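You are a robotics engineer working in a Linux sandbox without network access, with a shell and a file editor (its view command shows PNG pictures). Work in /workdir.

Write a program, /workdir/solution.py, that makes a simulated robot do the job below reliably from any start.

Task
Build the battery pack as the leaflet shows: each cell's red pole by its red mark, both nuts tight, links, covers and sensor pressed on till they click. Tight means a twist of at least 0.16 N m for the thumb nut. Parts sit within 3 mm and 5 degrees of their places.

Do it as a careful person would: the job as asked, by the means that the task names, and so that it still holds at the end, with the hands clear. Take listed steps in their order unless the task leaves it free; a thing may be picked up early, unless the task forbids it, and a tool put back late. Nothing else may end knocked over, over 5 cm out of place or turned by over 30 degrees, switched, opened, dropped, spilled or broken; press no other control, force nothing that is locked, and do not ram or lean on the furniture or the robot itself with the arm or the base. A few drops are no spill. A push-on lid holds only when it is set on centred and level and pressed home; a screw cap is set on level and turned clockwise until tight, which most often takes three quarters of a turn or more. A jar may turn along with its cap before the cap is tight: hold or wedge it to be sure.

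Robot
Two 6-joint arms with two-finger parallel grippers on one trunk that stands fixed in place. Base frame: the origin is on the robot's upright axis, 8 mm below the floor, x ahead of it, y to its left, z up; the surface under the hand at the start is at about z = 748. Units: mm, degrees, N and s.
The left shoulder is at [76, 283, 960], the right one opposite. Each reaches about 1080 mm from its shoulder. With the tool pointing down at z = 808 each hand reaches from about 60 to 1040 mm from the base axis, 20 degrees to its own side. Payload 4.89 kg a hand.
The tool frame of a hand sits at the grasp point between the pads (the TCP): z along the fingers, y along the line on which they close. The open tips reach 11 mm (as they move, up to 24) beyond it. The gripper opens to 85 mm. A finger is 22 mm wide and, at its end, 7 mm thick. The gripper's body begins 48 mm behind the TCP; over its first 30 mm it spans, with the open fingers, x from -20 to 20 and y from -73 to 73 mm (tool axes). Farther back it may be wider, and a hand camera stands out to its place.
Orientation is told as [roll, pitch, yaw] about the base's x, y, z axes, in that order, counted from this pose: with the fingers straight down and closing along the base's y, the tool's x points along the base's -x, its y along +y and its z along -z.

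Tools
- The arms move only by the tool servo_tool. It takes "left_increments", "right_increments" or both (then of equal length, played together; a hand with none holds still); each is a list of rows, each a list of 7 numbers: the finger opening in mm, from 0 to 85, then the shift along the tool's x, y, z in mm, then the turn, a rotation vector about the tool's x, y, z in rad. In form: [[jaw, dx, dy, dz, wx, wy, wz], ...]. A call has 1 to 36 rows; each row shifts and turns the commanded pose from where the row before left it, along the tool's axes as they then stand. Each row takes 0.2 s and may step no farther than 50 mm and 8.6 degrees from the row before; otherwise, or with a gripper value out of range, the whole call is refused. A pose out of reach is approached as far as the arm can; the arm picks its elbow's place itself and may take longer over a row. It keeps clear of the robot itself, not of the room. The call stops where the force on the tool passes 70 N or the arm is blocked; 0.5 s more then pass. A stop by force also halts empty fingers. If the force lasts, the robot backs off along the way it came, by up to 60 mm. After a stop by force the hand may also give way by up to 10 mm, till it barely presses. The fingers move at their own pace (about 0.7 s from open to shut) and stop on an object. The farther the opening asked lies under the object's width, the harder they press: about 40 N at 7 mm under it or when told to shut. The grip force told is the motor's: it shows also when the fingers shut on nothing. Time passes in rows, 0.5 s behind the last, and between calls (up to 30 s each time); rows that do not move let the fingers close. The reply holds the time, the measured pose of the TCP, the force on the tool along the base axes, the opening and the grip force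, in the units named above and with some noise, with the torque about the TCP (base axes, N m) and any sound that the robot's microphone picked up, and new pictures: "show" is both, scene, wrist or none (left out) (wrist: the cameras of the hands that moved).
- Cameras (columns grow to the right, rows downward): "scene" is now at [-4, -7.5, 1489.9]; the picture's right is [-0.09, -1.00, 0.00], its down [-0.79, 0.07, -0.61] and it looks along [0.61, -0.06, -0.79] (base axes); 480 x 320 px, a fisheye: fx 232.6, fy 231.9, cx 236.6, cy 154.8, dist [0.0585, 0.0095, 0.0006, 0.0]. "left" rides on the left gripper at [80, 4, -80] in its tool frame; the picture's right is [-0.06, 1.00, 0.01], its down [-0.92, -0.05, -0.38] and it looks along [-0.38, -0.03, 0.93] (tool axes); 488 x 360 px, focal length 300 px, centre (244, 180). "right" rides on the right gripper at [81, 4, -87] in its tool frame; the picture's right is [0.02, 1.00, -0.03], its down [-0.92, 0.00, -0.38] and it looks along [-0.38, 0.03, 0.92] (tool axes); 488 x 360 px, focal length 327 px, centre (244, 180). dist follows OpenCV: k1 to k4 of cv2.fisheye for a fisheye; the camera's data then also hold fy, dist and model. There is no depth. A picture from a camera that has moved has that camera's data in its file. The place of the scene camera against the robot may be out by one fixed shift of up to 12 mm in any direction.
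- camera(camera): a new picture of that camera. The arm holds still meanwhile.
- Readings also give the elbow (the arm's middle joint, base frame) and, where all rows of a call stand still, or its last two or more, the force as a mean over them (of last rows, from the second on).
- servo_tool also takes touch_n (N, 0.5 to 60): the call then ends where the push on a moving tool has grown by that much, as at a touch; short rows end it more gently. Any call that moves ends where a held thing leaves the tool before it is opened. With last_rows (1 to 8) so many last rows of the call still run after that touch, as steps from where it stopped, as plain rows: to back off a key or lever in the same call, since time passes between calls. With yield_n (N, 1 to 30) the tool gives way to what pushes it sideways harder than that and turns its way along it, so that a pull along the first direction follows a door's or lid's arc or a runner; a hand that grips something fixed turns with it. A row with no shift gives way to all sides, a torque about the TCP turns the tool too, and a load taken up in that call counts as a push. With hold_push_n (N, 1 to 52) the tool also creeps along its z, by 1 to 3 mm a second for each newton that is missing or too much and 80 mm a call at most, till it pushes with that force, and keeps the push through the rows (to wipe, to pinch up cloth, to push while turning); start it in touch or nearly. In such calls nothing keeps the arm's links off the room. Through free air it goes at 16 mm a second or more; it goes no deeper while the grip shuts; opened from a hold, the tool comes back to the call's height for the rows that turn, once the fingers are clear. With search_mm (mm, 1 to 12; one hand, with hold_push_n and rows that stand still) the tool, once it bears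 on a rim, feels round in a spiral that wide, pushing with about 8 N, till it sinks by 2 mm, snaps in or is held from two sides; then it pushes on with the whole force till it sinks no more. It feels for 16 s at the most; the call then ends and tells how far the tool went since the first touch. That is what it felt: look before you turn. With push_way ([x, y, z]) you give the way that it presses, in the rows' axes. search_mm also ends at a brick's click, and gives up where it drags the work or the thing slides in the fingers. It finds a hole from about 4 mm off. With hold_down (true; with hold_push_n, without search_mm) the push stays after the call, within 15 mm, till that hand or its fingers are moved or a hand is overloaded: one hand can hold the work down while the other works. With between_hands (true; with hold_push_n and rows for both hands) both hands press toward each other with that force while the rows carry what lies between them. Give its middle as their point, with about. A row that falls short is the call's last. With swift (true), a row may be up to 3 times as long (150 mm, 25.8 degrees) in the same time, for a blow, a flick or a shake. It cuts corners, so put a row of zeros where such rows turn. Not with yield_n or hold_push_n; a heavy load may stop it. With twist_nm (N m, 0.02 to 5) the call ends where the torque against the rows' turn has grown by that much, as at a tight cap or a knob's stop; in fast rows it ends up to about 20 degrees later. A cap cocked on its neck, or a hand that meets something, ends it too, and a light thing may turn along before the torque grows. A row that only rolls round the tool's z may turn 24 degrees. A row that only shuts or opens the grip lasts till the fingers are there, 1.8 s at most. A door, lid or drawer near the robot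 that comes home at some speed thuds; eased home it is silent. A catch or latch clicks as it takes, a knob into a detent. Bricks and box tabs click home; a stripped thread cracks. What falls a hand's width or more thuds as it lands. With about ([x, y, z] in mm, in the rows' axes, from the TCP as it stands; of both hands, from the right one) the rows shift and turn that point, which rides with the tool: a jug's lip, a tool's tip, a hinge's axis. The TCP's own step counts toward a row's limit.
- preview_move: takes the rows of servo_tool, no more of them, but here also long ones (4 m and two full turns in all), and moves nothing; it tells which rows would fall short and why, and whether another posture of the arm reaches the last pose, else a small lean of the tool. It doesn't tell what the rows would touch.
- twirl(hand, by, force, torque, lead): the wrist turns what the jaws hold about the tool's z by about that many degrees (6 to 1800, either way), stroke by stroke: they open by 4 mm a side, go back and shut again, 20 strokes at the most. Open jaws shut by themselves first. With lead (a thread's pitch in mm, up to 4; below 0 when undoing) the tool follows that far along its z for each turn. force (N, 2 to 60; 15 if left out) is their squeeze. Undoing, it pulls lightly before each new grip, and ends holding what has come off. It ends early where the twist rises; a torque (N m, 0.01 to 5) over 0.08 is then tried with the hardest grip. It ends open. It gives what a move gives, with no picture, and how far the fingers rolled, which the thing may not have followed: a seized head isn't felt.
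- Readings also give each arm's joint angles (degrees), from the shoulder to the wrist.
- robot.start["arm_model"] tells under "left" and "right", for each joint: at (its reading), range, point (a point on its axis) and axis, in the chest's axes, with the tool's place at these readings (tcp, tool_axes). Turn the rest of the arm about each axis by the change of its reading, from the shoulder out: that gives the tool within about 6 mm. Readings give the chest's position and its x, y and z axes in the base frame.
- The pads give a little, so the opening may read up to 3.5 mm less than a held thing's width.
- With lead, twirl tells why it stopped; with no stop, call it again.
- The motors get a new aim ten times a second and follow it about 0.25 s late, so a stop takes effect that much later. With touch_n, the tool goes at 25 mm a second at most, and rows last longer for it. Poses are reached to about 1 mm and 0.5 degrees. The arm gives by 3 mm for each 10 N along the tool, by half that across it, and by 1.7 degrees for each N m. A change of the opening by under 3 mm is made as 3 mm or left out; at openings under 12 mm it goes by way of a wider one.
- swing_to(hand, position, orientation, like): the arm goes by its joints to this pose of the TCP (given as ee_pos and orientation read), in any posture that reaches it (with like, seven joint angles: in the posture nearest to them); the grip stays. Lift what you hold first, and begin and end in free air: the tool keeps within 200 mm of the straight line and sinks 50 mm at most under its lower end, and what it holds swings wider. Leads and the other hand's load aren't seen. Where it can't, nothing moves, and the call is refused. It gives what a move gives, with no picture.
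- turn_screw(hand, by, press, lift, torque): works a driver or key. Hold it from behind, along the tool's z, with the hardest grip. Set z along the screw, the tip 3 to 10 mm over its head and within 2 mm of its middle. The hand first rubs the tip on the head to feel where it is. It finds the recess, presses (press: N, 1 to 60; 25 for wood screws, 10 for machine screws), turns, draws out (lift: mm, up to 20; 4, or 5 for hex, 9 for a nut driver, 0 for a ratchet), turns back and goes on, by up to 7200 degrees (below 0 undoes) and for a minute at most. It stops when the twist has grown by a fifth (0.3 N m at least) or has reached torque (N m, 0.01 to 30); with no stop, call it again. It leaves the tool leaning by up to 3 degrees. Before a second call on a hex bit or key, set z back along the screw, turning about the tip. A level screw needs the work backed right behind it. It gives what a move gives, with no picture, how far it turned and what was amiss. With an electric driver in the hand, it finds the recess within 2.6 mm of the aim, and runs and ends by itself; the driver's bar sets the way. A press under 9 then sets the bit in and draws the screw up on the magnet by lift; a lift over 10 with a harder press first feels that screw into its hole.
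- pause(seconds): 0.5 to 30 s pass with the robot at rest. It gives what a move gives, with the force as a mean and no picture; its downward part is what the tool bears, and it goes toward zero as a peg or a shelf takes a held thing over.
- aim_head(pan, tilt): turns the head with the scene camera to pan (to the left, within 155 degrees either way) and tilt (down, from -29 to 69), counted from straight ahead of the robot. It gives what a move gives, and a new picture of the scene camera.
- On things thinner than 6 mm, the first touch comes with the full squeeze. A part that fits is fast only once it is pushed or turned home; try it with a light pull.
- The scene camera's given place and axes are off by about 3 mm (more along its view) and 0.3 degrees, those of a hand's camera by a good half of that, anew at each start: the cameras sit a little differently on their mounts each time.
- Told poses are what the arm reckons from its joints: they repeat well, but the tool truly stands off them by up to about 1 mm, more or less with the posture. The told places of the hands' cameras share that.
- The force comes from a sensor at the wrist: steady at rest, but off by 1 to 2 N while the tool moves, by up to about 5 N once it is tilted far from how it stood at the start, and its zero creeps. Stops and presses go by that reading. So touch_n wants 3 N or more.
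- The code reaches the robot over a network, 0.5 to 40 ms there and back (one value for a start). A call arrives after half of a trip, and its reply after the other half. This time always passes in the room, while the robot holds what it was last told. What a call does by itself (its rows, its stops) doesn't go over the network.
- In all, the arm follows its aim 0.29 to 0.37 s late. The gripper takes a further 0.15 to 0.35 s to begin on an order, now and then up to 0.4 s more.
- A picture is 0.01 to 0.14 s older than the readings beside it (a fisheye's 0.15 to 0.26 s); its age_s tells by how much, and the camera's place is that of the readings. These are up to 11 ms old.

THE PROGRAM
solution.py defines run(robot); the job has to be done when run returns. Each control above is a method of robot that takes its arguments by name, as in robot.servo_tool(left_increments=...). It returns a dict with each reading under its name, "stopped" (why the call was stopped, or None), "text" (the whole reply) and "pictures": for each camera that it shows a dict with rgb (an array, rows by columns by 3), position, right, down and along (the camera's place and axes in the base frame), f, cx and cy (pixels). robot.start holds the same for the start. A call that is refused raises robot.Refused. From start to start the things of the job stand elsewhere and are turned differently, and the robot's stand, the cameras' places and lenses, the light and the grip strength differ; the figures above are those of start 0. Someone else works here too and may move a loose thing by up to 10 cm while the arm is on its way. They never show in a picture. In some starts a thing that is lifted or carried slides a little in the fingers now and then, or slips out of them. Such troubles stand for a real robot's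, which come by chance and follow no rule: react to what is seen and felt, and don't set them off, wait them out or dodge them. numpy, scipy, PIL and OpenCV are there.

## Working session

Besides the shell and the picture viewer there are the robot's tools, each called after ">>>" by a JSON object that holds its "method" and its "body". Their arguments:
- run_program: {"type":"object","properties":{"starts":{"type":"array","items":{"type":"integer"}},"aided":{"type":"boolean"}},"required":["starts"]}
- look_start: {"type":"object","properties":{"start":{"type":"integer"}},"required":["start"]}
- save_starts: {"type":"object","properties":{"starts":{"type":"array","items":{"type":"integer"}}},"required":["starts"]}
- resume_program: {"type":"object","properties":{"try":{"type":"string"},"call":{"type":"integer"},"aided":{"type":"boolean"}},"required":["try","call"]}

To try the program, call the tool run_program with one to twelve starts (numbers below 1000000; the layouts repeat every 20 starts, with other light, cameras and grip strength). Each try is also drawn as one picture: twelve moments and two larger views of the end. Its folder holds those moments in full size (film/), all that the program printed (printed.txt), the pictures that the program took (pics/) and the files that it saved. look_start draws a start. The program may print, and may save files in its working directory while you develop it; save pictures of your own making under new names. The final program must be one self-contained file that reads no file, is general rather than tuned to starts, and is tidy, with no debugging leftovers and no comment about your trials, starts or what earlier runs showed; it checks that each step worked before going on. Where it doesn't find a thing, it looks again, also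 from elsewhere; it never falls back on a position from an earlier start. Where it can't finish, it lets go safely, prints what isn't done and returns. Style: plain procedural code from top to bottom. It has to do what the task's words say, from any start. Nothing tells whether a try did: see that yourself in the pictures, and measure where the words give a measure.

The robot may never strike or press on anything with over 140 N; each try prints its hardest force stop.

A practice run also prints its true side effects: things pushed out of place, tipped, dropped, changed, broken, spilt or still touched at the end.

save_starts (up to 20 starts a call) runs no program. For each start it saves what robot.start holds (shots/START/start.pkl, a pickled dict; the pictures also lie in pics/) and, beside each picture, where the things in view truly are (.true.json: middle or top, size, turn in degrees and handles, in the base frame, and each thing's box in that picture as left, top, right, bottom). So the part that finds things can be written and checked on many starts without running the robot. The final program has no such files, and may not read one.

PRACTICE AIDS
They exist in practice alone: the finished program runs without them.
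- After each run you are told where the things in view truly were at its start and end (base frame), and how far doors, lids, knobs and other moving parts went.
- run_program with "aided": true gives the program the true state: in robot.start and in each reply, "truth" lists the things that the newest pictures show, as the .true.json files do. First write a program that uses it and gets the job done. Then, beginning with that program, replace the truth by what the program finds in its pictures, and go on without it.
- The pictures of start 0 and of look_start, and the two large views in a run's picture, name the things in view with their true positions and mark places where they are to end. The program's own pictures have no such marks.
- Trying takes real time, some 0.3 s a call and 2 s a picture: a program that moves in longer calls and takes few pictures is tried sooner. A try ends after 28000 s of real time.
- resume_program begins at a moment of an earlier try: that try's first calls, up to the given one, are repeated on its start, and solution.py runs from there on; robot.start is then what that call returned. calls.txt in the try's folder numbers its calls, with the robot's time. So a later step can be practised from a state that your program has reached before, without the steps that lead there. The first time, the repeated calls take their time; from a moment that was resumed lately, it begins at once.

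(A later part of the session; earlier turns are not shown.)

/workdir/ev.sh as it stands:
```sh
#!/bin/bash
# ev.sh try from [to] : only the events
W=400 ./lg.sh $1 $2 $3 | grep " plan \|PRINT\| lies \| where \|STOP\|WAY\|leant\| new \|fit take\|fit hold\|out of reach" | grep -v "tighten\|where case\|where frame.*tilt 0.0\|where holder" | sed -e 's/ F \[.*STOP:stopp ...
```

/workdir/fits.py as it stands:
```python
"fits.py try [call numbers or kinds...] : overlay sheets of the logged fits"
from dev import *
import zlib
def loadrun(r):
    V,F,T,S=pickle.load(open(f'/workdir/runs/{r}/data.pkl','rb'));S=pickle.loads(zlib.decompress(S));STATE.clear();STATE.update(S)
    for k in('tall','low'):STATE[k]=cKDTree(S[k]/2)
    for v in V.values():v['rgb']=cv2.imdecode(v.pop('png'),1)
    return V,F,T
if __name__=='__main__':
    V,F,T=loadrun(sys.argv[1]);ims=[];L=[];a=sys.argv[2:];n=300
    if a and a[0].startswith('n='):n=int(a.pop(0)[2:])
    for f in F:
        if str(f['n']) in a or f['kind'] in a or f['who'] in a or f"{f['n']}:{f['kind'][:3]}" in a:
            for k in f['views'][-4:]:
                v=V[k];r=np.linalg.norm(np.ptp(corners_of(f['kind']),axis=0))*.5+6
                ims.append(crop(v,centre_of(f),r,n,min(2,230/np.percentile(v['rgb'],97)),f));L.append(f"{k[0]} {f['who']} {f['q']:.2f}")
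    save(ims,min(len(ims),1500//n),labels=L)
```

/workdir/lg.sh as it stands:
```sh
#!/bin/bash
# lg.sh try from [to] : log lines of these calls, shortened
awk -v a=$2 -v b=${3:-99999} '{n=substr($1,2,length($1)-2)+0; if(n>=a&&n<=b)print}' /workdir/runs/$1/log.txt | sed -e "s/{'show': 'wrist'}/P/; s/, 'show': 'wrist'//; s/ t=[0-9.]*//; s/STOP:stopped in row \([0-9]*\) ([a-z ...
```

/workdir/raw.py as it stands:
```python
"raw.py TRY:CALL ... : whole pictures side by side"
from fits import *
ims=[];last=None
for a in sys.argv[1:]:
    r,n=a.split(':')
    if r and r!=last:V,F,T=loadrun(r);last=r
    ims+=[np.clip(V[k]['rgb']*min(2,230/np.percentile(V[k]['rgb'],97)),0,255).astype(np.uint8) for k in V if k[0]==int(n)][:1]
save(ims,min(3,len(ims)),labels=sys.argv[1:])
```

View /workdir/v/a.jpg

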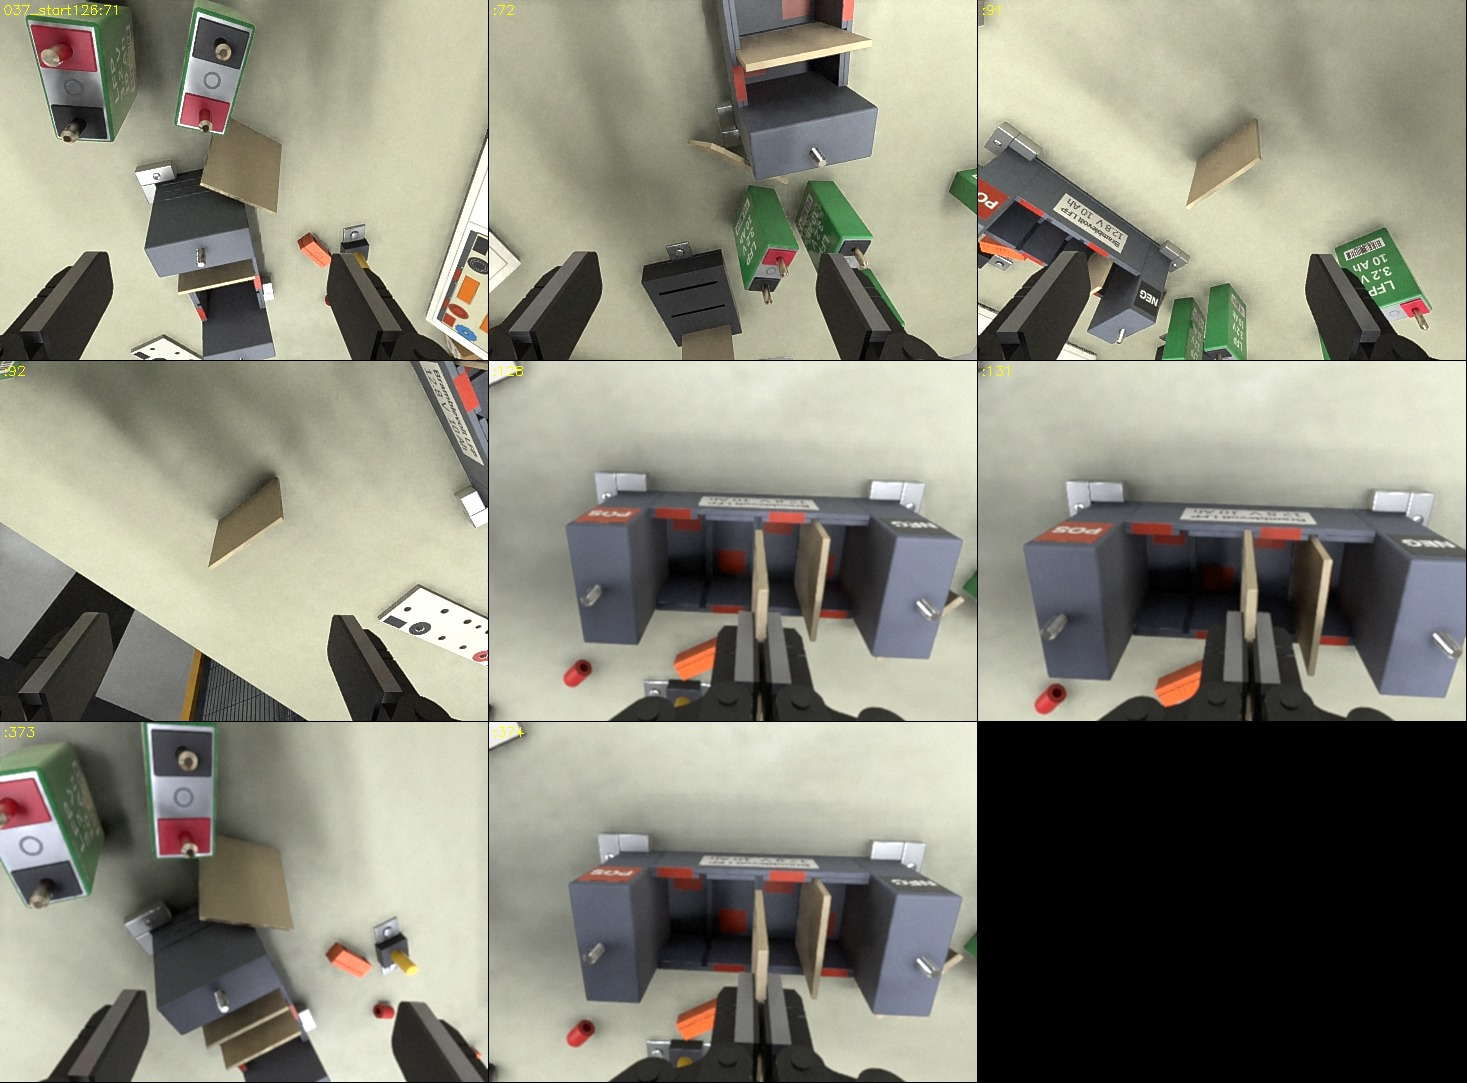

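```bash
cd /workdir && ./ev.sh 037_start131 63 150 | cut -c1-150 | grep -v "where case\|fit insert" | head -70; grep -n "force" runs/037_start131/log.txt | grep STOP | cut -c1-330; ./ev.sh 037_start131 655 700 | cut -c1-140; python raw.py 037_start131:71 :72 :77 :78 :87 :88 :121 :122 :664 :665 :666 :672
```

```text
[64] PRINT DROP barrier [-233. 88. 192.]
[64] PRINT barrier: it has slipped out of the fingers
[70] new barrier [650 185 747]2.64 [547 58 818]1.04
[72] lies barrier 0.82 lead 0.37 at [647.03 153.47 742.43] z axis [0.11 0.99 0.12]
[72] plan barrier left lean 7 fuss 0 cost 248 table [680. 58.04 741.85]
[73] fit take barrier 0.79 at [646.47 152.89 742.4 ] yaw -92.9 tilt 82.9
[75] PRINT barrier: the fingers met something on their way to it
[77] where barrier 0.80 at [647.24 153.18 742.37] yaw -92.9 tilt 82.9
[77] plan barrier left lean 14 fuss 44 cost 233 table [680. 121.47 741.85]
[78] fit take barrier 0.71 at [647.46 153.78 742.34] yaw -92.9 tilt 82.9
[80] PRINT barrier: the fingers stand 15.3 mm apart,which does not fit the part
[86] lies barrier 0.83 lead 0.19 at [627.87 210.4 750.32] z axis [ 0.18 -0.98 -0.12]
[88] lies barrier 0.79 lead 0.30 at [627.7 210.25 750.07] z axis [ 0.17 -0.98 -0.12]
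[88] plan barrier left lean 7 fuss 0 cost 212 table [680. 58.04 741.85]
[89] fit take barrier 0.48 at [627.8 210.22 750.03] yaw -78.8 tilt 96.9
[91] PRINT barrier: the fingers met something on their way to it
[93] where barrier 0.88 at [627.65 210.01 749.52] yaw -78.7 tilt 96.2
[93] plan barrier left lean 6 fuss 0 cost 260 table [680. 121.47 741.85]
[94] fit take barrier 0.00 at [627.6 210.01 749.52] yaw -78.7 tilt 96.2
[96] PRINT barrier: the fingers met something on their way to it
[98] where barrier 0.85 at [627.53 210.45 749.57] yaw -78.7 tilt 96.2
[98] plan barrier left lean 8 fuss 27 cost 241 table [680. 121.47 741.85]
[99] fit take barrier 0.29 at [626.98 210.21 749.55] yaw -78.7 tilt 96.2
[101] PRINT barrier: the fingers stand 13.6 mm apart,which does not fit the part
[107] lies barrier 0.74 lead 0.27 at [636.34 161.11 743.44] z axis [-0.07 0.99 0.1 ]
[107] plan barrier left lean 12 fuss 54 cost 259 table [680. 121.47 741.85]
[108] fit take barrier 0.60 at [636.61 161.74 743.43] yaw -108.7 tilt 84.0
[110] take>set_jaws l 2 [622.5,215.6,775.2] STOP 2 (left hand): the held thing left the tool; the commanded pose is now the 
[110] PRINT barrier: the fingers stand 29.9 mm apart,which does not fit the part
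[116] lies barrier 0.66 lead 0.21 at [626.66 156.1 744.88] z axis [-0.3 0.95 0. ]
[116] plan barrier left lean 1 fuss 34 cost 266 table [680. 58.04 741.85]
[117] fit take barrier 0.00 at [626.66 156.1 744.88] yaw -162.3 tilt 90.0
[119] PRINT barrier: the fingers met something on their way to it
[121] where barrier 0.65 at [625.93 155.82 745.12] yaw 107.5 tilt 88.9
[121] plan barrier left lean 13 fuss 46 cost 330 table [680. 121.47 741.85]
[121] TIGHTWAY left room 30 4 4 [628.88 179.38 791.03]
[122] fit take barrier 0.49 at [625.63 155.95 745.11] yaw 107.4 tilt 88.9
[124] take>set_jaws l 2 [623.6,190.1,768.0] STOP 1 (left hand): the force on the tool passed its limit at 90 N (the readings 
[124] PRINT barrier: the fingers stand 2.7 mm apart,which does not fit the part
[132] new barrier [610 177 745]2.55
[135] lies barrier 0.79 lead 0.34 at [628.13 150.38 742.32] z axis [-0.56 0.83 0.06]
[135] plan barrier left lean 59 fuss 0 cost 113 case [555.86 10.07 813.59]
[138] fit take barrier 0.68 at [627.99 150.29 742.31] yaw 111.2 tilt 86.6
[141] TIGHTWAY left room -2 -2 20 [626.41 152.2 788.89]
[142] fit hold barrier 0.47 at [556.23 4.26 868.62]
[149] where barrier 0.83 at [642.24 340.05 743.87] yaw -86.7 tilt 0.2
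[149] plan barrier left lean 0 fuss 0 cost 2 case [557.61 -22.19 749.79]
72:[51] carry>insert l 33 {'touch_n': 4} t=255.7 [554.0, 41.6, 818.3] F [0.4, 0.9, 1.0] T [-0.15, 0.06, 0.01] w 3.1 44.0 STOP:stopped in row 32 (left hand): the force on the tool changed by as much as was asked; the  
108:[74] carry>take l 8 {'touch_n': 4} t=357.1 [649.9, 180.7, 769.8] F [-0.3, 0.1, 1.2] T [-0.03, 0.02, 0.06] w 71.1 0.1 STOP:stopped in row 6 (left hand): the force on the tool changed by as much as was asked; the c 
122:[82] build>free_hands l 36 {'touch_n': 3} t=385.3 [658.4, 207.9, 772.0] F [2.1, 0.9, 6.1] T [-0.13, 0.32, 0.09] w 13.3 48.4 STOP:stopped in row 2 (left hand): the force on the tool changed by as much as was asked; the c 
135:[90] carry>take l 8 {'touch_n': 4} t=427.7 [634.2, 176.8, 765.3] F [0.2, -0.3, 1.1] T [-0.01, 0.05, 0.04] w 71.1 0.1 STOP:stopped in row 8 (left hand): the force on the tool changed by as much as was asked; the c 
145:[95] carry>take l 8 {'touch_n': 4} t=451.4 [634.3, 176.7, 765.6] F [0.6, 0.7, 0.1] T [-0.09, 0.1, 0.02] w 71.1 0.0 STOP:stopped in row 7 (left hand): the force on the tool changed by as much as was asked; the c 
159:[103] build>free_hands l 36 {'touch_n': 3} t=485.0 [623.4, 163.5, 770.8] F [0.2, -7.3, 3.5] T [-0.18, 0.05, -0.05] w 9.5 21.3 STOP:stopped in row 2 (left hand): the force on the tool changed by as much as was asked; the c 
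173:[112] build>free_hands l 36 {'touch_n': 3} t=522.4 [621.6, 215.8, 775.6] F [-4.0, 2.5, 3.6] T [-0.24, 0.0, -0.37] w 28.6 48.4 STOP:stopped in row 2 (left hand): the force on the tool changed by as much as was asked; the c 
183:[118] carry>take l 8 {'touch_n': 4} t=553.6 [624.9, 188.6, 772.0] F [-0.2, -0.4, 0.1] T [0.02, 0.05, 0.04] w 85.3 0.1 STOP:stopped in row 5 (left hand): the force on the tool changed by as much as was asked; the c 
195:[124] take>set_jaws l 2  t=581.1 [623.6, 190.1, 768.0] F [-0.5, 1.5, 3.6] T [-0.13, -0.01, 0.01] w 2.7 0.1 STOP:stopped in row 1 (left hand): the force on the tool passed its limit at 90 N (the readings 
225:[144] carry>insert l 33 {'touch_n': 4} t=659.2 [554.4, 31.6, 829.3] F [-0.9, -2.0, 0.0] T [0.04, -0.04, 0.36] w 59.8 48.5 STOP:stopped in row 17 (left hand): the force on the tool changed by as much as was asked; the  
250:[161] carry>insert l 33 {'touch_n': 4} t=727.2 [557.3, -21.4, 818.6] F [-0.4, -0.2, 0.4] T [0.06, -0.03, 0.04] w 3.1 44.2 STOP:stopped in row 31 (left hand): the force on the tool changed by as much as was asked; the  
271:[175] carry>insert l 23 {'touch_n': 4} t=789.9 [553.0, 57.2, 814.3] F [-0.2, 0.3, -1.5] T [-0.05, 0.02, 0.01] w 53.7 48.3 STOP:stopped in row 21 (left hand): the force on the tool changed by as much as was asked; the  
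347:[224] carry>insert l 23 {'touch_n': 4} t=997.0 [554.9, 25.7, 817.2] F [-0.1, -0.6, -2.8] T [-0.11, -0.02, -0.03] w 53.7 48.2 STOP:stopped in row 19 (left hand): the force on the tool changed by as much as was asked; the  
391:[252] carry>set_down r 15 {'touch_n': 3} t=1113.4 [406.9, 81.9, 803.0] F [4.1, 0.4, 0.5] T [0.08, 0.24, -0.36] w 53.7 48.7 STOP:stopped in row 10 (right hand): the force on the tool changed by as much as was asked; the 
411:[266] carry>insert r 23 {'touch_n': 4} t=1172.3 [557.9, -36.8, 812.5] F [0.0, 0.2, -2.3] T [-0.04, -0.01, 0.0] w 53.7 48.2 STOP:stopped in row 20 (right hand): the force on the tool changed by as much as was asked; the 
455:[296] carry>set_down r 14 {'touch_n': 3} t=1292.1 [420.2, -93.0, 879.7] F [5.1, -1.6, 1.4] T [0.04, -0.14, -0.72] w 55.8 48.3 STOP:stopped in row 10 (right hand): the force on the tool changed by as much as was asked; the 
478:[313] carry>insert r 20 {'touch_n': 4} t=1365.6 [556.1, 9.8, 839.6] F [0.3, -0.1, 0.1] T [0.08, 0.09, -0.03] w 55.8 48.1 STOP:stopped in row 17 (right hand): the force on the tool changed by as much as was asked; the 
503:[330] carry>insert r 14 {'touch_n': 4} t=1421.0 [551.5, 89.9, 856.4] F [1.1, 0.6, -0.8] T [-0.06, -0.01, -0.02] w 22.8 49.0 STOP:stopped in row 7 (right hand): the force on the tool changed by as much as was asked; the  
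574:[393] carry>insert r 14 {'touch_n': 4} t=1629.1 [560.8, -70.5, 856.4] F [0.0, 0.8, -0.7] T [-0.1, 0.05, -0.02] w 23.5 48.7 STOP:stopped in row 8 (right hand): the force on the tool changed by as much as was asked; the  
673:[478] carry>insert r 16 {'touch_n': 4} t=1910.0 [587.2, 42.2, 850.6] F [1.0, 0.4, -0.2] T [-0.06, 0.21, 0.02] w 45.6 49.1 STOP:stopped in row 12 (right hand): the force on the tool changed by as much as was asked; the 
674:[479] advance>bear_down r 12 {'touch_n': 14} t=1911.9 [587.5, 42.4, 850.6] F [0.7, 0.9, 0.4] T [-0.11, 0.23, 0.08] w 45.6 48.5 STOP:stopped in row 7 (right hand): the force on the tool changed by as much as was asked; the  
675:[480] advance>bear_down r 19 {'touch_n': 28} t=1914.7 [587.7, 42.3, 850.6] F [0.0, 0.4, 0.9] T [-0.1, 0.22, 0.03] w 45.6 48.5 STOP:stopped in row 11 (right hand): the force on the tool changed by as much as was asked; the 
676:[481] advance>bear_down r 25 {'touch_n': 42} t=1918.5 [587.8, 42.3, 849.2] F [-0.4, -0.7, 0.0] T [-0.11, -0.01, -0.03] w 45.6 48.8 STOP:stopped in row 16 (right hand): the force on the tool changed by as much as was asked; the heard: snap
694:[493] carry>set_down r 14 {'touch_n': 3} t=1968.2 [420.0, -10.2, 764.8] F [0.7, 0.9, -0.4] T [-0.12, 0.11, -0.03] w 45.6 48.7 STOP:stopped in row 12 (right hand): the force on the tool changed by as much as was asked; the 
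723:[513] advance>press_home r 21 {'touch_n': 4} t=2047.9 [574.7, -21.9, 866.9] F [-0.1, 0.8, -0.2] T [-0.12, 0.02, -0.04] w 0.0 36.9 STOP:stopped in row 19 (right hand): the force on the tool changed by as much as was asked; the 
724:[514] press_home>bear_down r 20 {'touch_n': 30} t=2051.3 [575.2, -21.7, 866.8] F [-0.1, 1.1, 1.5] T [-0.17, 0.07, -0.04] w 0.0 39.3 STOP:stopped in row 14 (right hand): the force on the tool changed by as much as was asked; the 
725:[515] press_home>bear_down r 26 {'touch_n': 45} t=2055.7 [576.5, -22.1, 865.8] F [1.8, 0.5, 2.4] T [-0.18, 0.0, -0.03] w 0.0 37.7 STOP:stopped in row 19 (right hand): the force on the tool changed by as much as was asked; the heard: snap
768:[545] carry>set_down r 14 {'touch_n': 3} t=2186.6 [420.8, -13.7, 764.2] F [-0.5, 0.8, -0.7] T [-0.1, -0.08, -0.07] w 48.3 49.2 STOP:stopped in row 11 (right hand): the force on the tool changed by as much as was asked; the 
790:[560] carry>insert r 16 {'touch_n': 4} t=2244.1 [522.4, 6.4, 849.0] F [0.0, -0.4, 0.0] T [0.11, -0.12, 0.04] w 45.6 48.7 STOP:stopped in row 13 (right hand): the force on the tool changed by as much as was asked; the 
791:[561] advance>bear_down r 12 {'touch_n': 14} t=2246.1 [522.3, 6.5, 848.8] F [0.3, -0.5, 0.2] T [0.08, -0.12, 0.03] w 45.6 48.0 STOP:stopped in row 8 (right hand): the force on the tool changed by as much as was asked; the  
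792:[562] advance>bear_down r 19 {'touch_n': 28} t=2249.4 [522.0, 6.8, 848.7] F [0.6, -1.3, 1.7] T [0.11, -0.11, 0.06] w 45.6 48.2 STOP:stopped in row 14 (right hand): the force on the tool changed by as much as was asked; the 
793:[563] advance>bear_down r 25 {'touch_n': 42} t=2253.8 [522.1, 6.4, 846.8] F [-2.0, 0.0, 1.0] T [0.04, 0.17, -0.03] w 45.6 48.6 STOP:stopped in row 19 (right hand): the force on the tool changed by as much as was asked; the heard: snap
814:[577] carry>set_down r 14 {'touch_n': 3} t=2318.8 [440.1, -2.9, 767.0] F [2.3, 1.2, -0.4] T [-0.2, 0.28, -0.2] w 11.6 48.8 STOP:stopped in row 11 (right hand): the force on the tool changed by as much as was asked; the 
868:[615] carry>insert r 14 {'touch_n': 4} t=2476.1 [694.2, -51.3, 776.9] F [-1.8, -0.5, -1.5] T [0.22, -0.25, -0.26] w 11.6 48.9 STOP:stopped in row 11 (right hand): the force on the tool changed by as much as was asked; the 
889:[629] carry>insert r 14 {'touch_n': 4} t=2531.9 [571.9, 8.5, 868.2] F [0.0, 0.9, -0.3] T [-0.13, -0.02, -0.07] w 11.6 48.5 STOP:stopped in row 10 (right hand): the force on the tool changed by as much as was asked; the 
890:[630] advance>bear_down r 12 {'touch_n': 14} t=2534.0 [572.3, 8.8, 868.1] F [-0.1, 1.1, 0.7] T [-0.16, 0.01, -0.06] w 11.6 49.0 STOP:stopped in row 8 (right hand): the force on the tool changed by as much as was asked; the  
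891:[631] advance>bear_down r 19 {'touch_n': 28} t=2537.1 [572.4, 8.9, 868.1] F [-0.3, 0.9, 1.6] T [-0.16, 0.06, -0.05] w 11.6 48.9 STOP:stopped in row 13 (right hand): the force on the tool changed by as much as was asked; the 
892:[632] advance>bear_down r 25 {'touch_n': 42} t=2541.5 [572.3, 8.8, 866.9] F [-0.6, 0.5, 3.3] T [-0.13, 0.1, -0.09] w 11.6 48.6 STOP:stopped in row 19 (right hand): the force on the tool changed by as much as was asked; the heard: snap
911:[643] carry>set_down r 15 {'touch_n': 3} t=2589.9 [716.6, -310.4, 765.4] F [0.4, 0.9, -0.8] T [-0.13, 0.04, -0.06] w 15.6 48.3 STOP:stopped in row 13 (right hand): the force on the tool changed by as much as was asked; the 
985:[684] carry>set_down r 14 {'touch_n': 3} t=2826.5 [668.7, -249.9, 770.6] F [0.5, 1.1, -0.3] T [-0.14, 0.08, -0.09] w 15.3 48.6 STOP:stopped in row 12 (right hand): the force on the tool changed by as much as was asked; the 
1043:[725] carry>insert r 16 {'touch_n': 4} t=2994.6 [525.3, -41.1, 852.1] F [0.6, 0.0, 0.2] T [0.06, -0.05, -0.02] w 15.6 48.6 STOP:stopped in row 13 (right hand): the force on the tool changed by as much as was asked; the 
1044:[726] advance>bear_down r 12 {'touch_n': 14} t=2996.7 [525.3, -40.9, 852.0] F [0.7, 0.0, 1.2] T [0.03, -0.04, -0.04] w 15.6 49.6 STOP:stopped in row 8 (right hand): the force on the tool changed by as much as was asked; the  
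1045:[727] advance>bear_down r 19 {'touch_n': 28} t=3000.0 [525.3, -40.8, 851.8] F [0.7, 0.8, 2.8] T [0.0, -0.07, -0.08] w 15.6 48.8 STOP:stopped in row 14 (right hand): the force on the tool changed by as much as was asked; the 
1046:[728] advance>bear_down r 25 {'touch_n': 42} t=3004.4 [524.8, -41.0, 849.9] F [-2.4, 0.6, 0.9] T [-0.01, 0.1, -0.01] w 15.6 48.7 STOP:stopped in row 19 (right hand): the force on the tool changed by as much as was asked; the heard: snap
1067:[741] carry>insert r 16 {'touch_n': 4} t=3061.4 [520.4, 54.0, 852.2] F [1.3, 0.6, 0.6] T [-0.01, 0.04, -0.1] w 16.0 48.2 STOP:stopped in row 13 (right hand): the force on the tool changed by as much as was asked; the 
1068:[742] advance>bear_down r 12 {'touch_n': 14} t=3063.7 [520.2, 54.2, 852.1] F [1.1, -0.1, 0.7] T [0.0, -0.03, -0.11] w 16.0 49.1 STOP:stopped in row 8 (right hand): the force on the tool changed by as much as was asked; the  
1069:[743] advance>bear_down r 19 {'touch_n': 28} t=3067.2 [520.3, 54.4, 852.0] F [0.7, 0.7, 1.5] T [-0.05, -0.04, -0.12] w 16.0 49.2 STOP:stopped in row 15 (right hand): the force on the tool changed by as much as was asked; the 
1070:[744] advance>bear_down r 25 {'touch_n': 42} t=3071.7 [520.1, 54.1, 850.3] F [-1.3, 0.3, 0.0] T [-0.04, 0.11, -0.07] w 16.0 49.2 STOP:stopped in row 20 (right hand): the force on the tool changed by as much as was asked; the heard: snap
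[656] PRINT DROP red cover [293. 130. 176.]
[656] PRINT red cover: it has slipped out of the fingers
[663] new red cover [ 900 -242 751]1.86
[666] lies red cover 0.79 lead 0.47 at [ 898.8 -242.05 758.52] z axis [-0. -0. -1.]
[666] plan red cover right lean 10 fuss 10 cost 2058 table [0. 0. 0.]
[666] PRINT red cover: no hand gets at it
[669] where red cover 0.85 at [ 898.92 -241.49 758.89] yaw -14.5 tilt 180.0
[669] plan red cover right lean 10 fuss 10 cost 2057 table [0. 0. 0.]
[669] plan red cover right lean 10 fuss 10 cost 2057 table [0. 0. 0.]
[669] plan red cover right lean 10 fuss 10 cost 2057 table [0. 0. 0.]
[669] plan red cover right lean 10 fuss 10 cost 2057 table [0. 0. 0.]
[669] plan red cover right lean 21 fuss 26 cost 341 table [ 680. -250.24 760.07]
[670] TIGHTWAY right room 9 -4 -4 [ 903.09 -256.5 804.11]
[672] fit take red cover 0.20 at [ 899.16 -241.8 758.87] yaw -14.5 tilt 180.0
[672] PRINT red cover: it is not where it was
[676] where red cover 0.87 at [ 898.92 -241.57 758.72] yaw -14.5 tilt 180.0
[676] plan red cover right lean 23 fuss 28 cost 2089 table [0. 0. 0.]
[676] plan red cover right lean 10 fuss 10 cost 2102 table [0. 0. 0.]
[676] plan red cover right lean 18 fuss 27 cost 2095 table [0. 0. 0.]
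[676] plan red cover right lean 33 fuss 31 cost 2092 table [0. 0. 0.]
[676] plan red cover right lean 9 fuss 34 cost 375 table [ 680. -250.24 760.07]
[676] TIGHTWAY right room 23 -9 -9 [ 899.49 -257.24 802.34]
[678] fit take red cover 0.62 at [ 899.2 -242.07 758.71] yaw -14.6 tilt 180.0
[681] TIGHTWAY right room -8 -8 30 [ 899.32 -252.97 800.31]
[682] fit hold red cover 0.86 at [ 680.13 -250.35 789.82]
[689] where red cover 0.87 at [ 681.06 -249.61 758.68] yaw -90.7 tilt 179.9
[689] plan red cover right lean 34 fuss 0 cost 131 table [ 671.41 -245.29 750.89]
[690] fit take red cover 0.93 at [ 680.95 -249.75 758.68] yaw -90.7 tilt 179.9
[695] fit hold red cover 0.94 at [ 671.02 -245.42 780.35]
```

View /workdir/v/a.jpg

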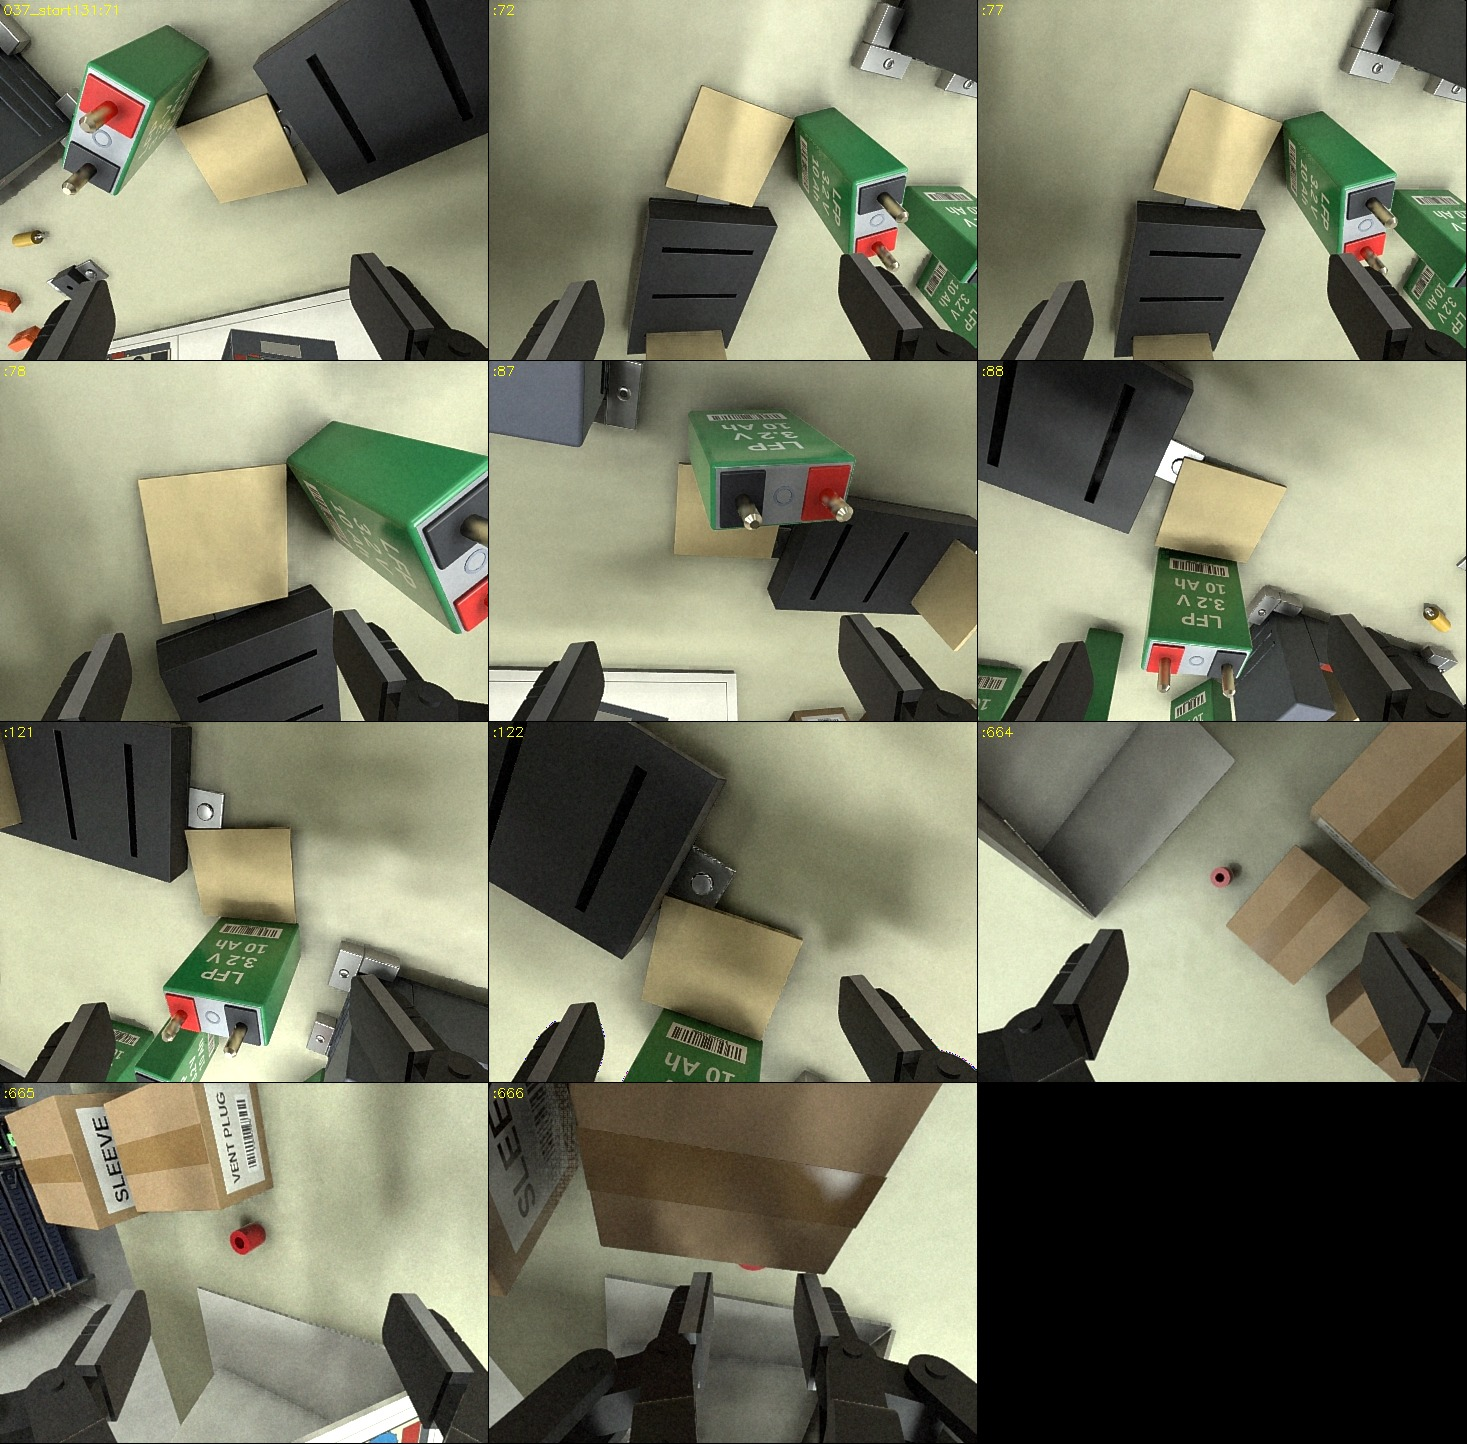

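```bash
cd /workdir && cp -r src src_v5 && grep -n "barrier" src/30_shapes.py src/40_fit.py src/55_room.py src/65_survey.py | cut -c1-220; cat src/50_find.py
```

```text
src/30_shapes.py:13:LAID_IN = ("barrier", "cell", "frame")
src/30_shapes.py:113:def barrier_shape():
src/30_shapes.py:120:def racked_barrier_shape():
src/30_shapes.py:121:    return dict(barrier_shape(), key=("bright line", (0, 0, 63), 4), feet=(4,), spots=[
src/30_shapes.py:174:SHAPES = {"case": case_shape(), "cell": cell_shape(), "barrier": barrier_shape(), "racked barrier": racked_barrier_shape(),
src/65_survey.py:62:        if kind not in ("cell", "barrier"):
src/65_survey.py:66:                                   for part in found if kind == "barrier"]
# ---------------------------------------------------------------- finding the parts

WORK_AREA = (250, -850), (1200, 850)
KIT = {"cell": 4, "barrier": 3, "frame": 1, "link": 3, "nut": 2, "holder": 1, "sensor": 1,
       "red cover": 1, "black cover": 1}


def on_table(kind, turn):
    """The pose of a part that rests on the table, turned this way."""
    return shift(z=STATE["table"] - apply(turn, corners_of(kind))[:, 2].min()) @ turn


def turned_copies(poses, key, point, step):
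    """The poses turned about the upright in steps, with a point of the part over a point of the table."""
    turned = [spin(z=yaw) @ pose for pose in poses for yaw in range(0, 360, step)]
    return np.array([shift(*(point - apply(pose, key))[:2]) @ pose for pose in turned])


def find_case(views):
    """Finds the case, and by it the height of the table and the size of the parts."""
    grid = level_grid(*WORK_AREA, 5, STATE["table"] + 30)
    found = []
    for point in colour_peaks("grey", views, [grid], 25, 0.15, 8):
        poses = turned_copies([shift(z=STATE["table"])], np.zeros(3), point, 10)
        poses = np.concatenate([poses @ shift(x=offset) for offset in range(-70, 71, 10)])
        found.append(best_pose("case", poses, views, (9, 9, 10, 0, 0, 5), 10))
    if not found:
        return None, 0.0
    pose = max(found, key=lambda item: item[1])[0]
    both = np.array([pose @ shift(x=bays * PITCH) @ spin(z=yaw) for bays in (-2, 0, 2) for yaw in (0, 180)])
    pose = both[np.argmax(likeness("case", both, views))]
    pose, on_edge = fit_edges("case", pose, views, (5, 5, 8, 0, 0, 3), reaches=(4, 3, 2), scale_doubt=0.03)
    return pose, on_edge


def candidates(kind, model, views, low, high, fallen):
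    """Everything unknown in this stretch of the table that looks like such a part, the likeliest first.

    A fallen part is also looked for on its other sides, leaning, and on top of other things.
    """
    shape, size = SHAPES[model], np.median(np.ptp(corners_of(kind), axis=0))
    poses = [on_table(kind, rest) for rest in shape["rests"]]
    colour, key, blur = shape["colour"], middle_of(kind), min(size / 3, 12)
    if "key" in shape and (kind == "frame" or not fallen):
        colour, key, blur = shape["key"]
        key, poses = np.multiply(key, STATE["scale"]), poses[:3 if fallen else 1]
    level = np.mean([apply(pose, key)[2] for pose in poses[:3]])
    grids = [level_grid(low, high, 2, level + height) for height in (range(0, 100, 12) if fallen else shape.get("feet", [0]))]
    searches = [(poses, (5, 5, 1 + 4 * fallen, 0, 0, 10), 8, 0)]
    if fallen or kind == "frame":
        leaning = [raised(poses[0], 10) @ spin(x=lean) for lean in (-20, 0, 20) if kind == "frame"]
        searches.append((poses + leaning, (7, 7, 7, 8, 8, 8), 14, 0.06))
    found = []
    for point in colour_peaks(colour, views, grids, blur, 0.04, 40 if model == "racked barrier" else 16):
        for starts, play_room, rounds, oddness in searches:
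            tried = raised(turned_copies(starts, key, point, 6 if kind == "frame" else 10), point[2] - level)
            if likeness(model, tried, views).max() > 0.25:
                pose, score = best_pose(model, tried, views, play_room, rounds)
                found.append({"kind": kind, "pose": pose, "score": score - oddness, "sure": kind in LAID_IN and not fallen})
    distinct = []
    for part in sorted(found, key=lambda part: -part["score"]):
        if not mere_print(part, STATE["parts"]) and not in_mid_air(part, STATE["parts"]) and all(
                np.linalg.norm(centre_of(part) - centre_of(other)) > 0.55 * size for other in distinct):
            distinct.append(part)
    return distinct


def mere_print(part, others):
    """Whether what looks like a part lies within one of the others or in a tall thing."""
    kind, middle = part["kind"], centre_of(part)
    for other in others:
        least = 8 if other["kind"] == "frame" and not other.get("fitted") else 0.5 if kind == "barrier" != other["kind"] else 3.5
        if distance_to_blocks(other, middle) < least:
            return True
    in_case = kind not in LAID_IN and distance_to(STATE["case"], middle + 12 * UP) < 3
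    return in_case or STATE["tall"].query_ball_point(middle, 30, return_length=True) > 8


def in_mid_air(part, others):
    """Whether nothing is there that could bear the part."""
    balls = part_balls(part["kind"])
    points = apply(part["pose"], balls[:, :3])
    gaps = [points[:, 2].min() - STATE["table"] - 20] + [distance_to_blocks(other, points).min() for other in others]
    return min(gaps) - balls[0, 3] > 8 or points[:, 2].min() - balls[0, 3] < STATE["table"] - 8


def new_parts(kind, views, low, high, fallen=False):
    """The best candidates, ranked by colours and edges together."""
    models = {("barrier", False): ["racked barrier"], ("frame", True): ["frame", "overturned frame"]}.get((kind, fallen), [kind])
    found = [part for model in models for part in candidates(kind, model, views, low, high, fallen)[:KIT[kind] + 3]]
    for part in found:
        lean = 3 if kind == "frame" or fallen else 0
        part["pose"], on_edge = fit_edges(kind, part["pose"], views, (2, 2, 2, lean, lean, 5), STATE["parts"], reaches=(3, 2))
        part["score"] += on_edge
    return sorted(found, key=lambda part: -part["score"])


def turned_over(kind, pose):
    """The poses in which a part fills about the same space another way round."""
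    turns = [spin(x=180), spin(y=180), spin(z=180)][:3 if kind in LAID_IN else 1]
    turns = {"barrier": [spin(x=90)], "link": [spin(x=90), spin(x=180), spin(x=270)]}.get(kind, turns)
    return [pose @ shift(*middle_of(kind)) @ turn @ shift(*-middle_of(kind)) for turn in turns]


def weighed(kind, pose, views, others, lean, reaches):
    """A pose fitted to the edges, with the share of the outline on them and a score for how likely it is."""
    pose, on_edge = fit_edges(kind, pose, views, (3, 3, 3, lean, lean, 20), others, reaches=reaches)
    part = {"kind": kind, "pose": pose}
    odd = 0.12 * (resting_frame(part)[0][2, 2] < 0.995) + (mere_print(part, others) or in_mid_air(part, others))
    upright = 0.1 * pose[2, 2] - 0.05 * pose[2, 2] ** 2
    return on_edge + close_likeness(kind, pose, views) + upright - odd, on_edge, pose


def how_it_lies(kind, middle, views, others):
    """Tries a part on each of its sides and each way round near a place, level at first and then leaning.

    Gives the best pose, the share of its outline that lies on edges, and its lead over the best other way up.
    """
    found, slack = [], 8 if kind in LAID_IN else 4
    places = middle + 3.5 * slack * lattice(range(-2, 3), range(-2, 3), 0)
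    places = [place for place in places if all(distance_to_blocks(other, place) > 6 for other in others if other["kind"] == kind)]
    for lean in (0, 15):
        for rest in SHAPES[kind]["rests"]:
            poses = np.concatenate([turned_copies([on_table(kind, rest)], middle_of(kind), place, 15) for place in [middle, *places]])
            poses = np.concatenate([poses, raised(poses, max(0, middle[2] - apply(poses[0], middle_of(kind))[2]))])
            pose = best_pose(kind, poses, views, (slack, slack, slack if lean else 1, lean, lean, 10), 14 if lean else 7)[0]
            axes = moved_to(resting_frame({"kind": kind, "pose": pose})[0], apply(pose, middle_of(kind)))
            for yaw in range(0, 180, 90 if kind not in ROUND else 180 if abs(rest[2, 2]) > 0.5 else 45):
                turned = axes @ spin(z=yaw) @ inverse(axes) @ pose
                if kind in ROUND or np.ptp(likeness(kind, np.array([pose, turned]), views)) < 0.2:
                    found.append(weighed(kind, turned, views, others, lean, (6 + slack / 2, 5, 3, 2)))
        for _, _, pose in sorted(found, key=lambda item: -item[0])[:3]:
            found += [weighed(kind, other, views, others, lean, (4, 2)) for other in turned_over(kind, pose)]
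        score, on_edge, pose = max(found, key=lambda item: item[0])
        if on_edge > 0.7:
            break
    agreements = np.array([item[2][:3, 2] @ pose[:3, 2] for item in found])
    rivals = (np.abs(agreements) if kind == "barrier" else agreements) < 0.7
    return pose, on_edge * (score > on_edge), score - np.max([item[0] for item in found], where=rivals, initial=0)


def where_expected(part, views):
    """Fits a part near its known pose, a small correction being likelier than a large one."""
    kind, axes = part["kind"], moved_to(resting_frame(part)[0], centre_of(part))
    sway = (3, 3) if axes[2, 2] < 0.99 or kind == "frame" and not part.get("fitted") else (0, 3 * (kind == "barrier"))
    starts = [(0, (3, 2)), (0, (9, 5, 3, 2))] + [(aside, (4, 3, 2)) for aside in (-6, -3, 3, 6) if kind == "barrier"]
    fits = [fit_edges(kind, part["pose"] @ shift(x=aside), views, (2, 2, 2, *sway, 3), all_but(part), axes, reaches=reaches)
            for aside, reaches in starts]
    return max(fits, key=lambda fit: fit[1] + 0.02 * (fit is fits[0]))


def all_but(*parts):
    return [known for known in STATE["parts"] if not any(known is part for part in parts)]
```

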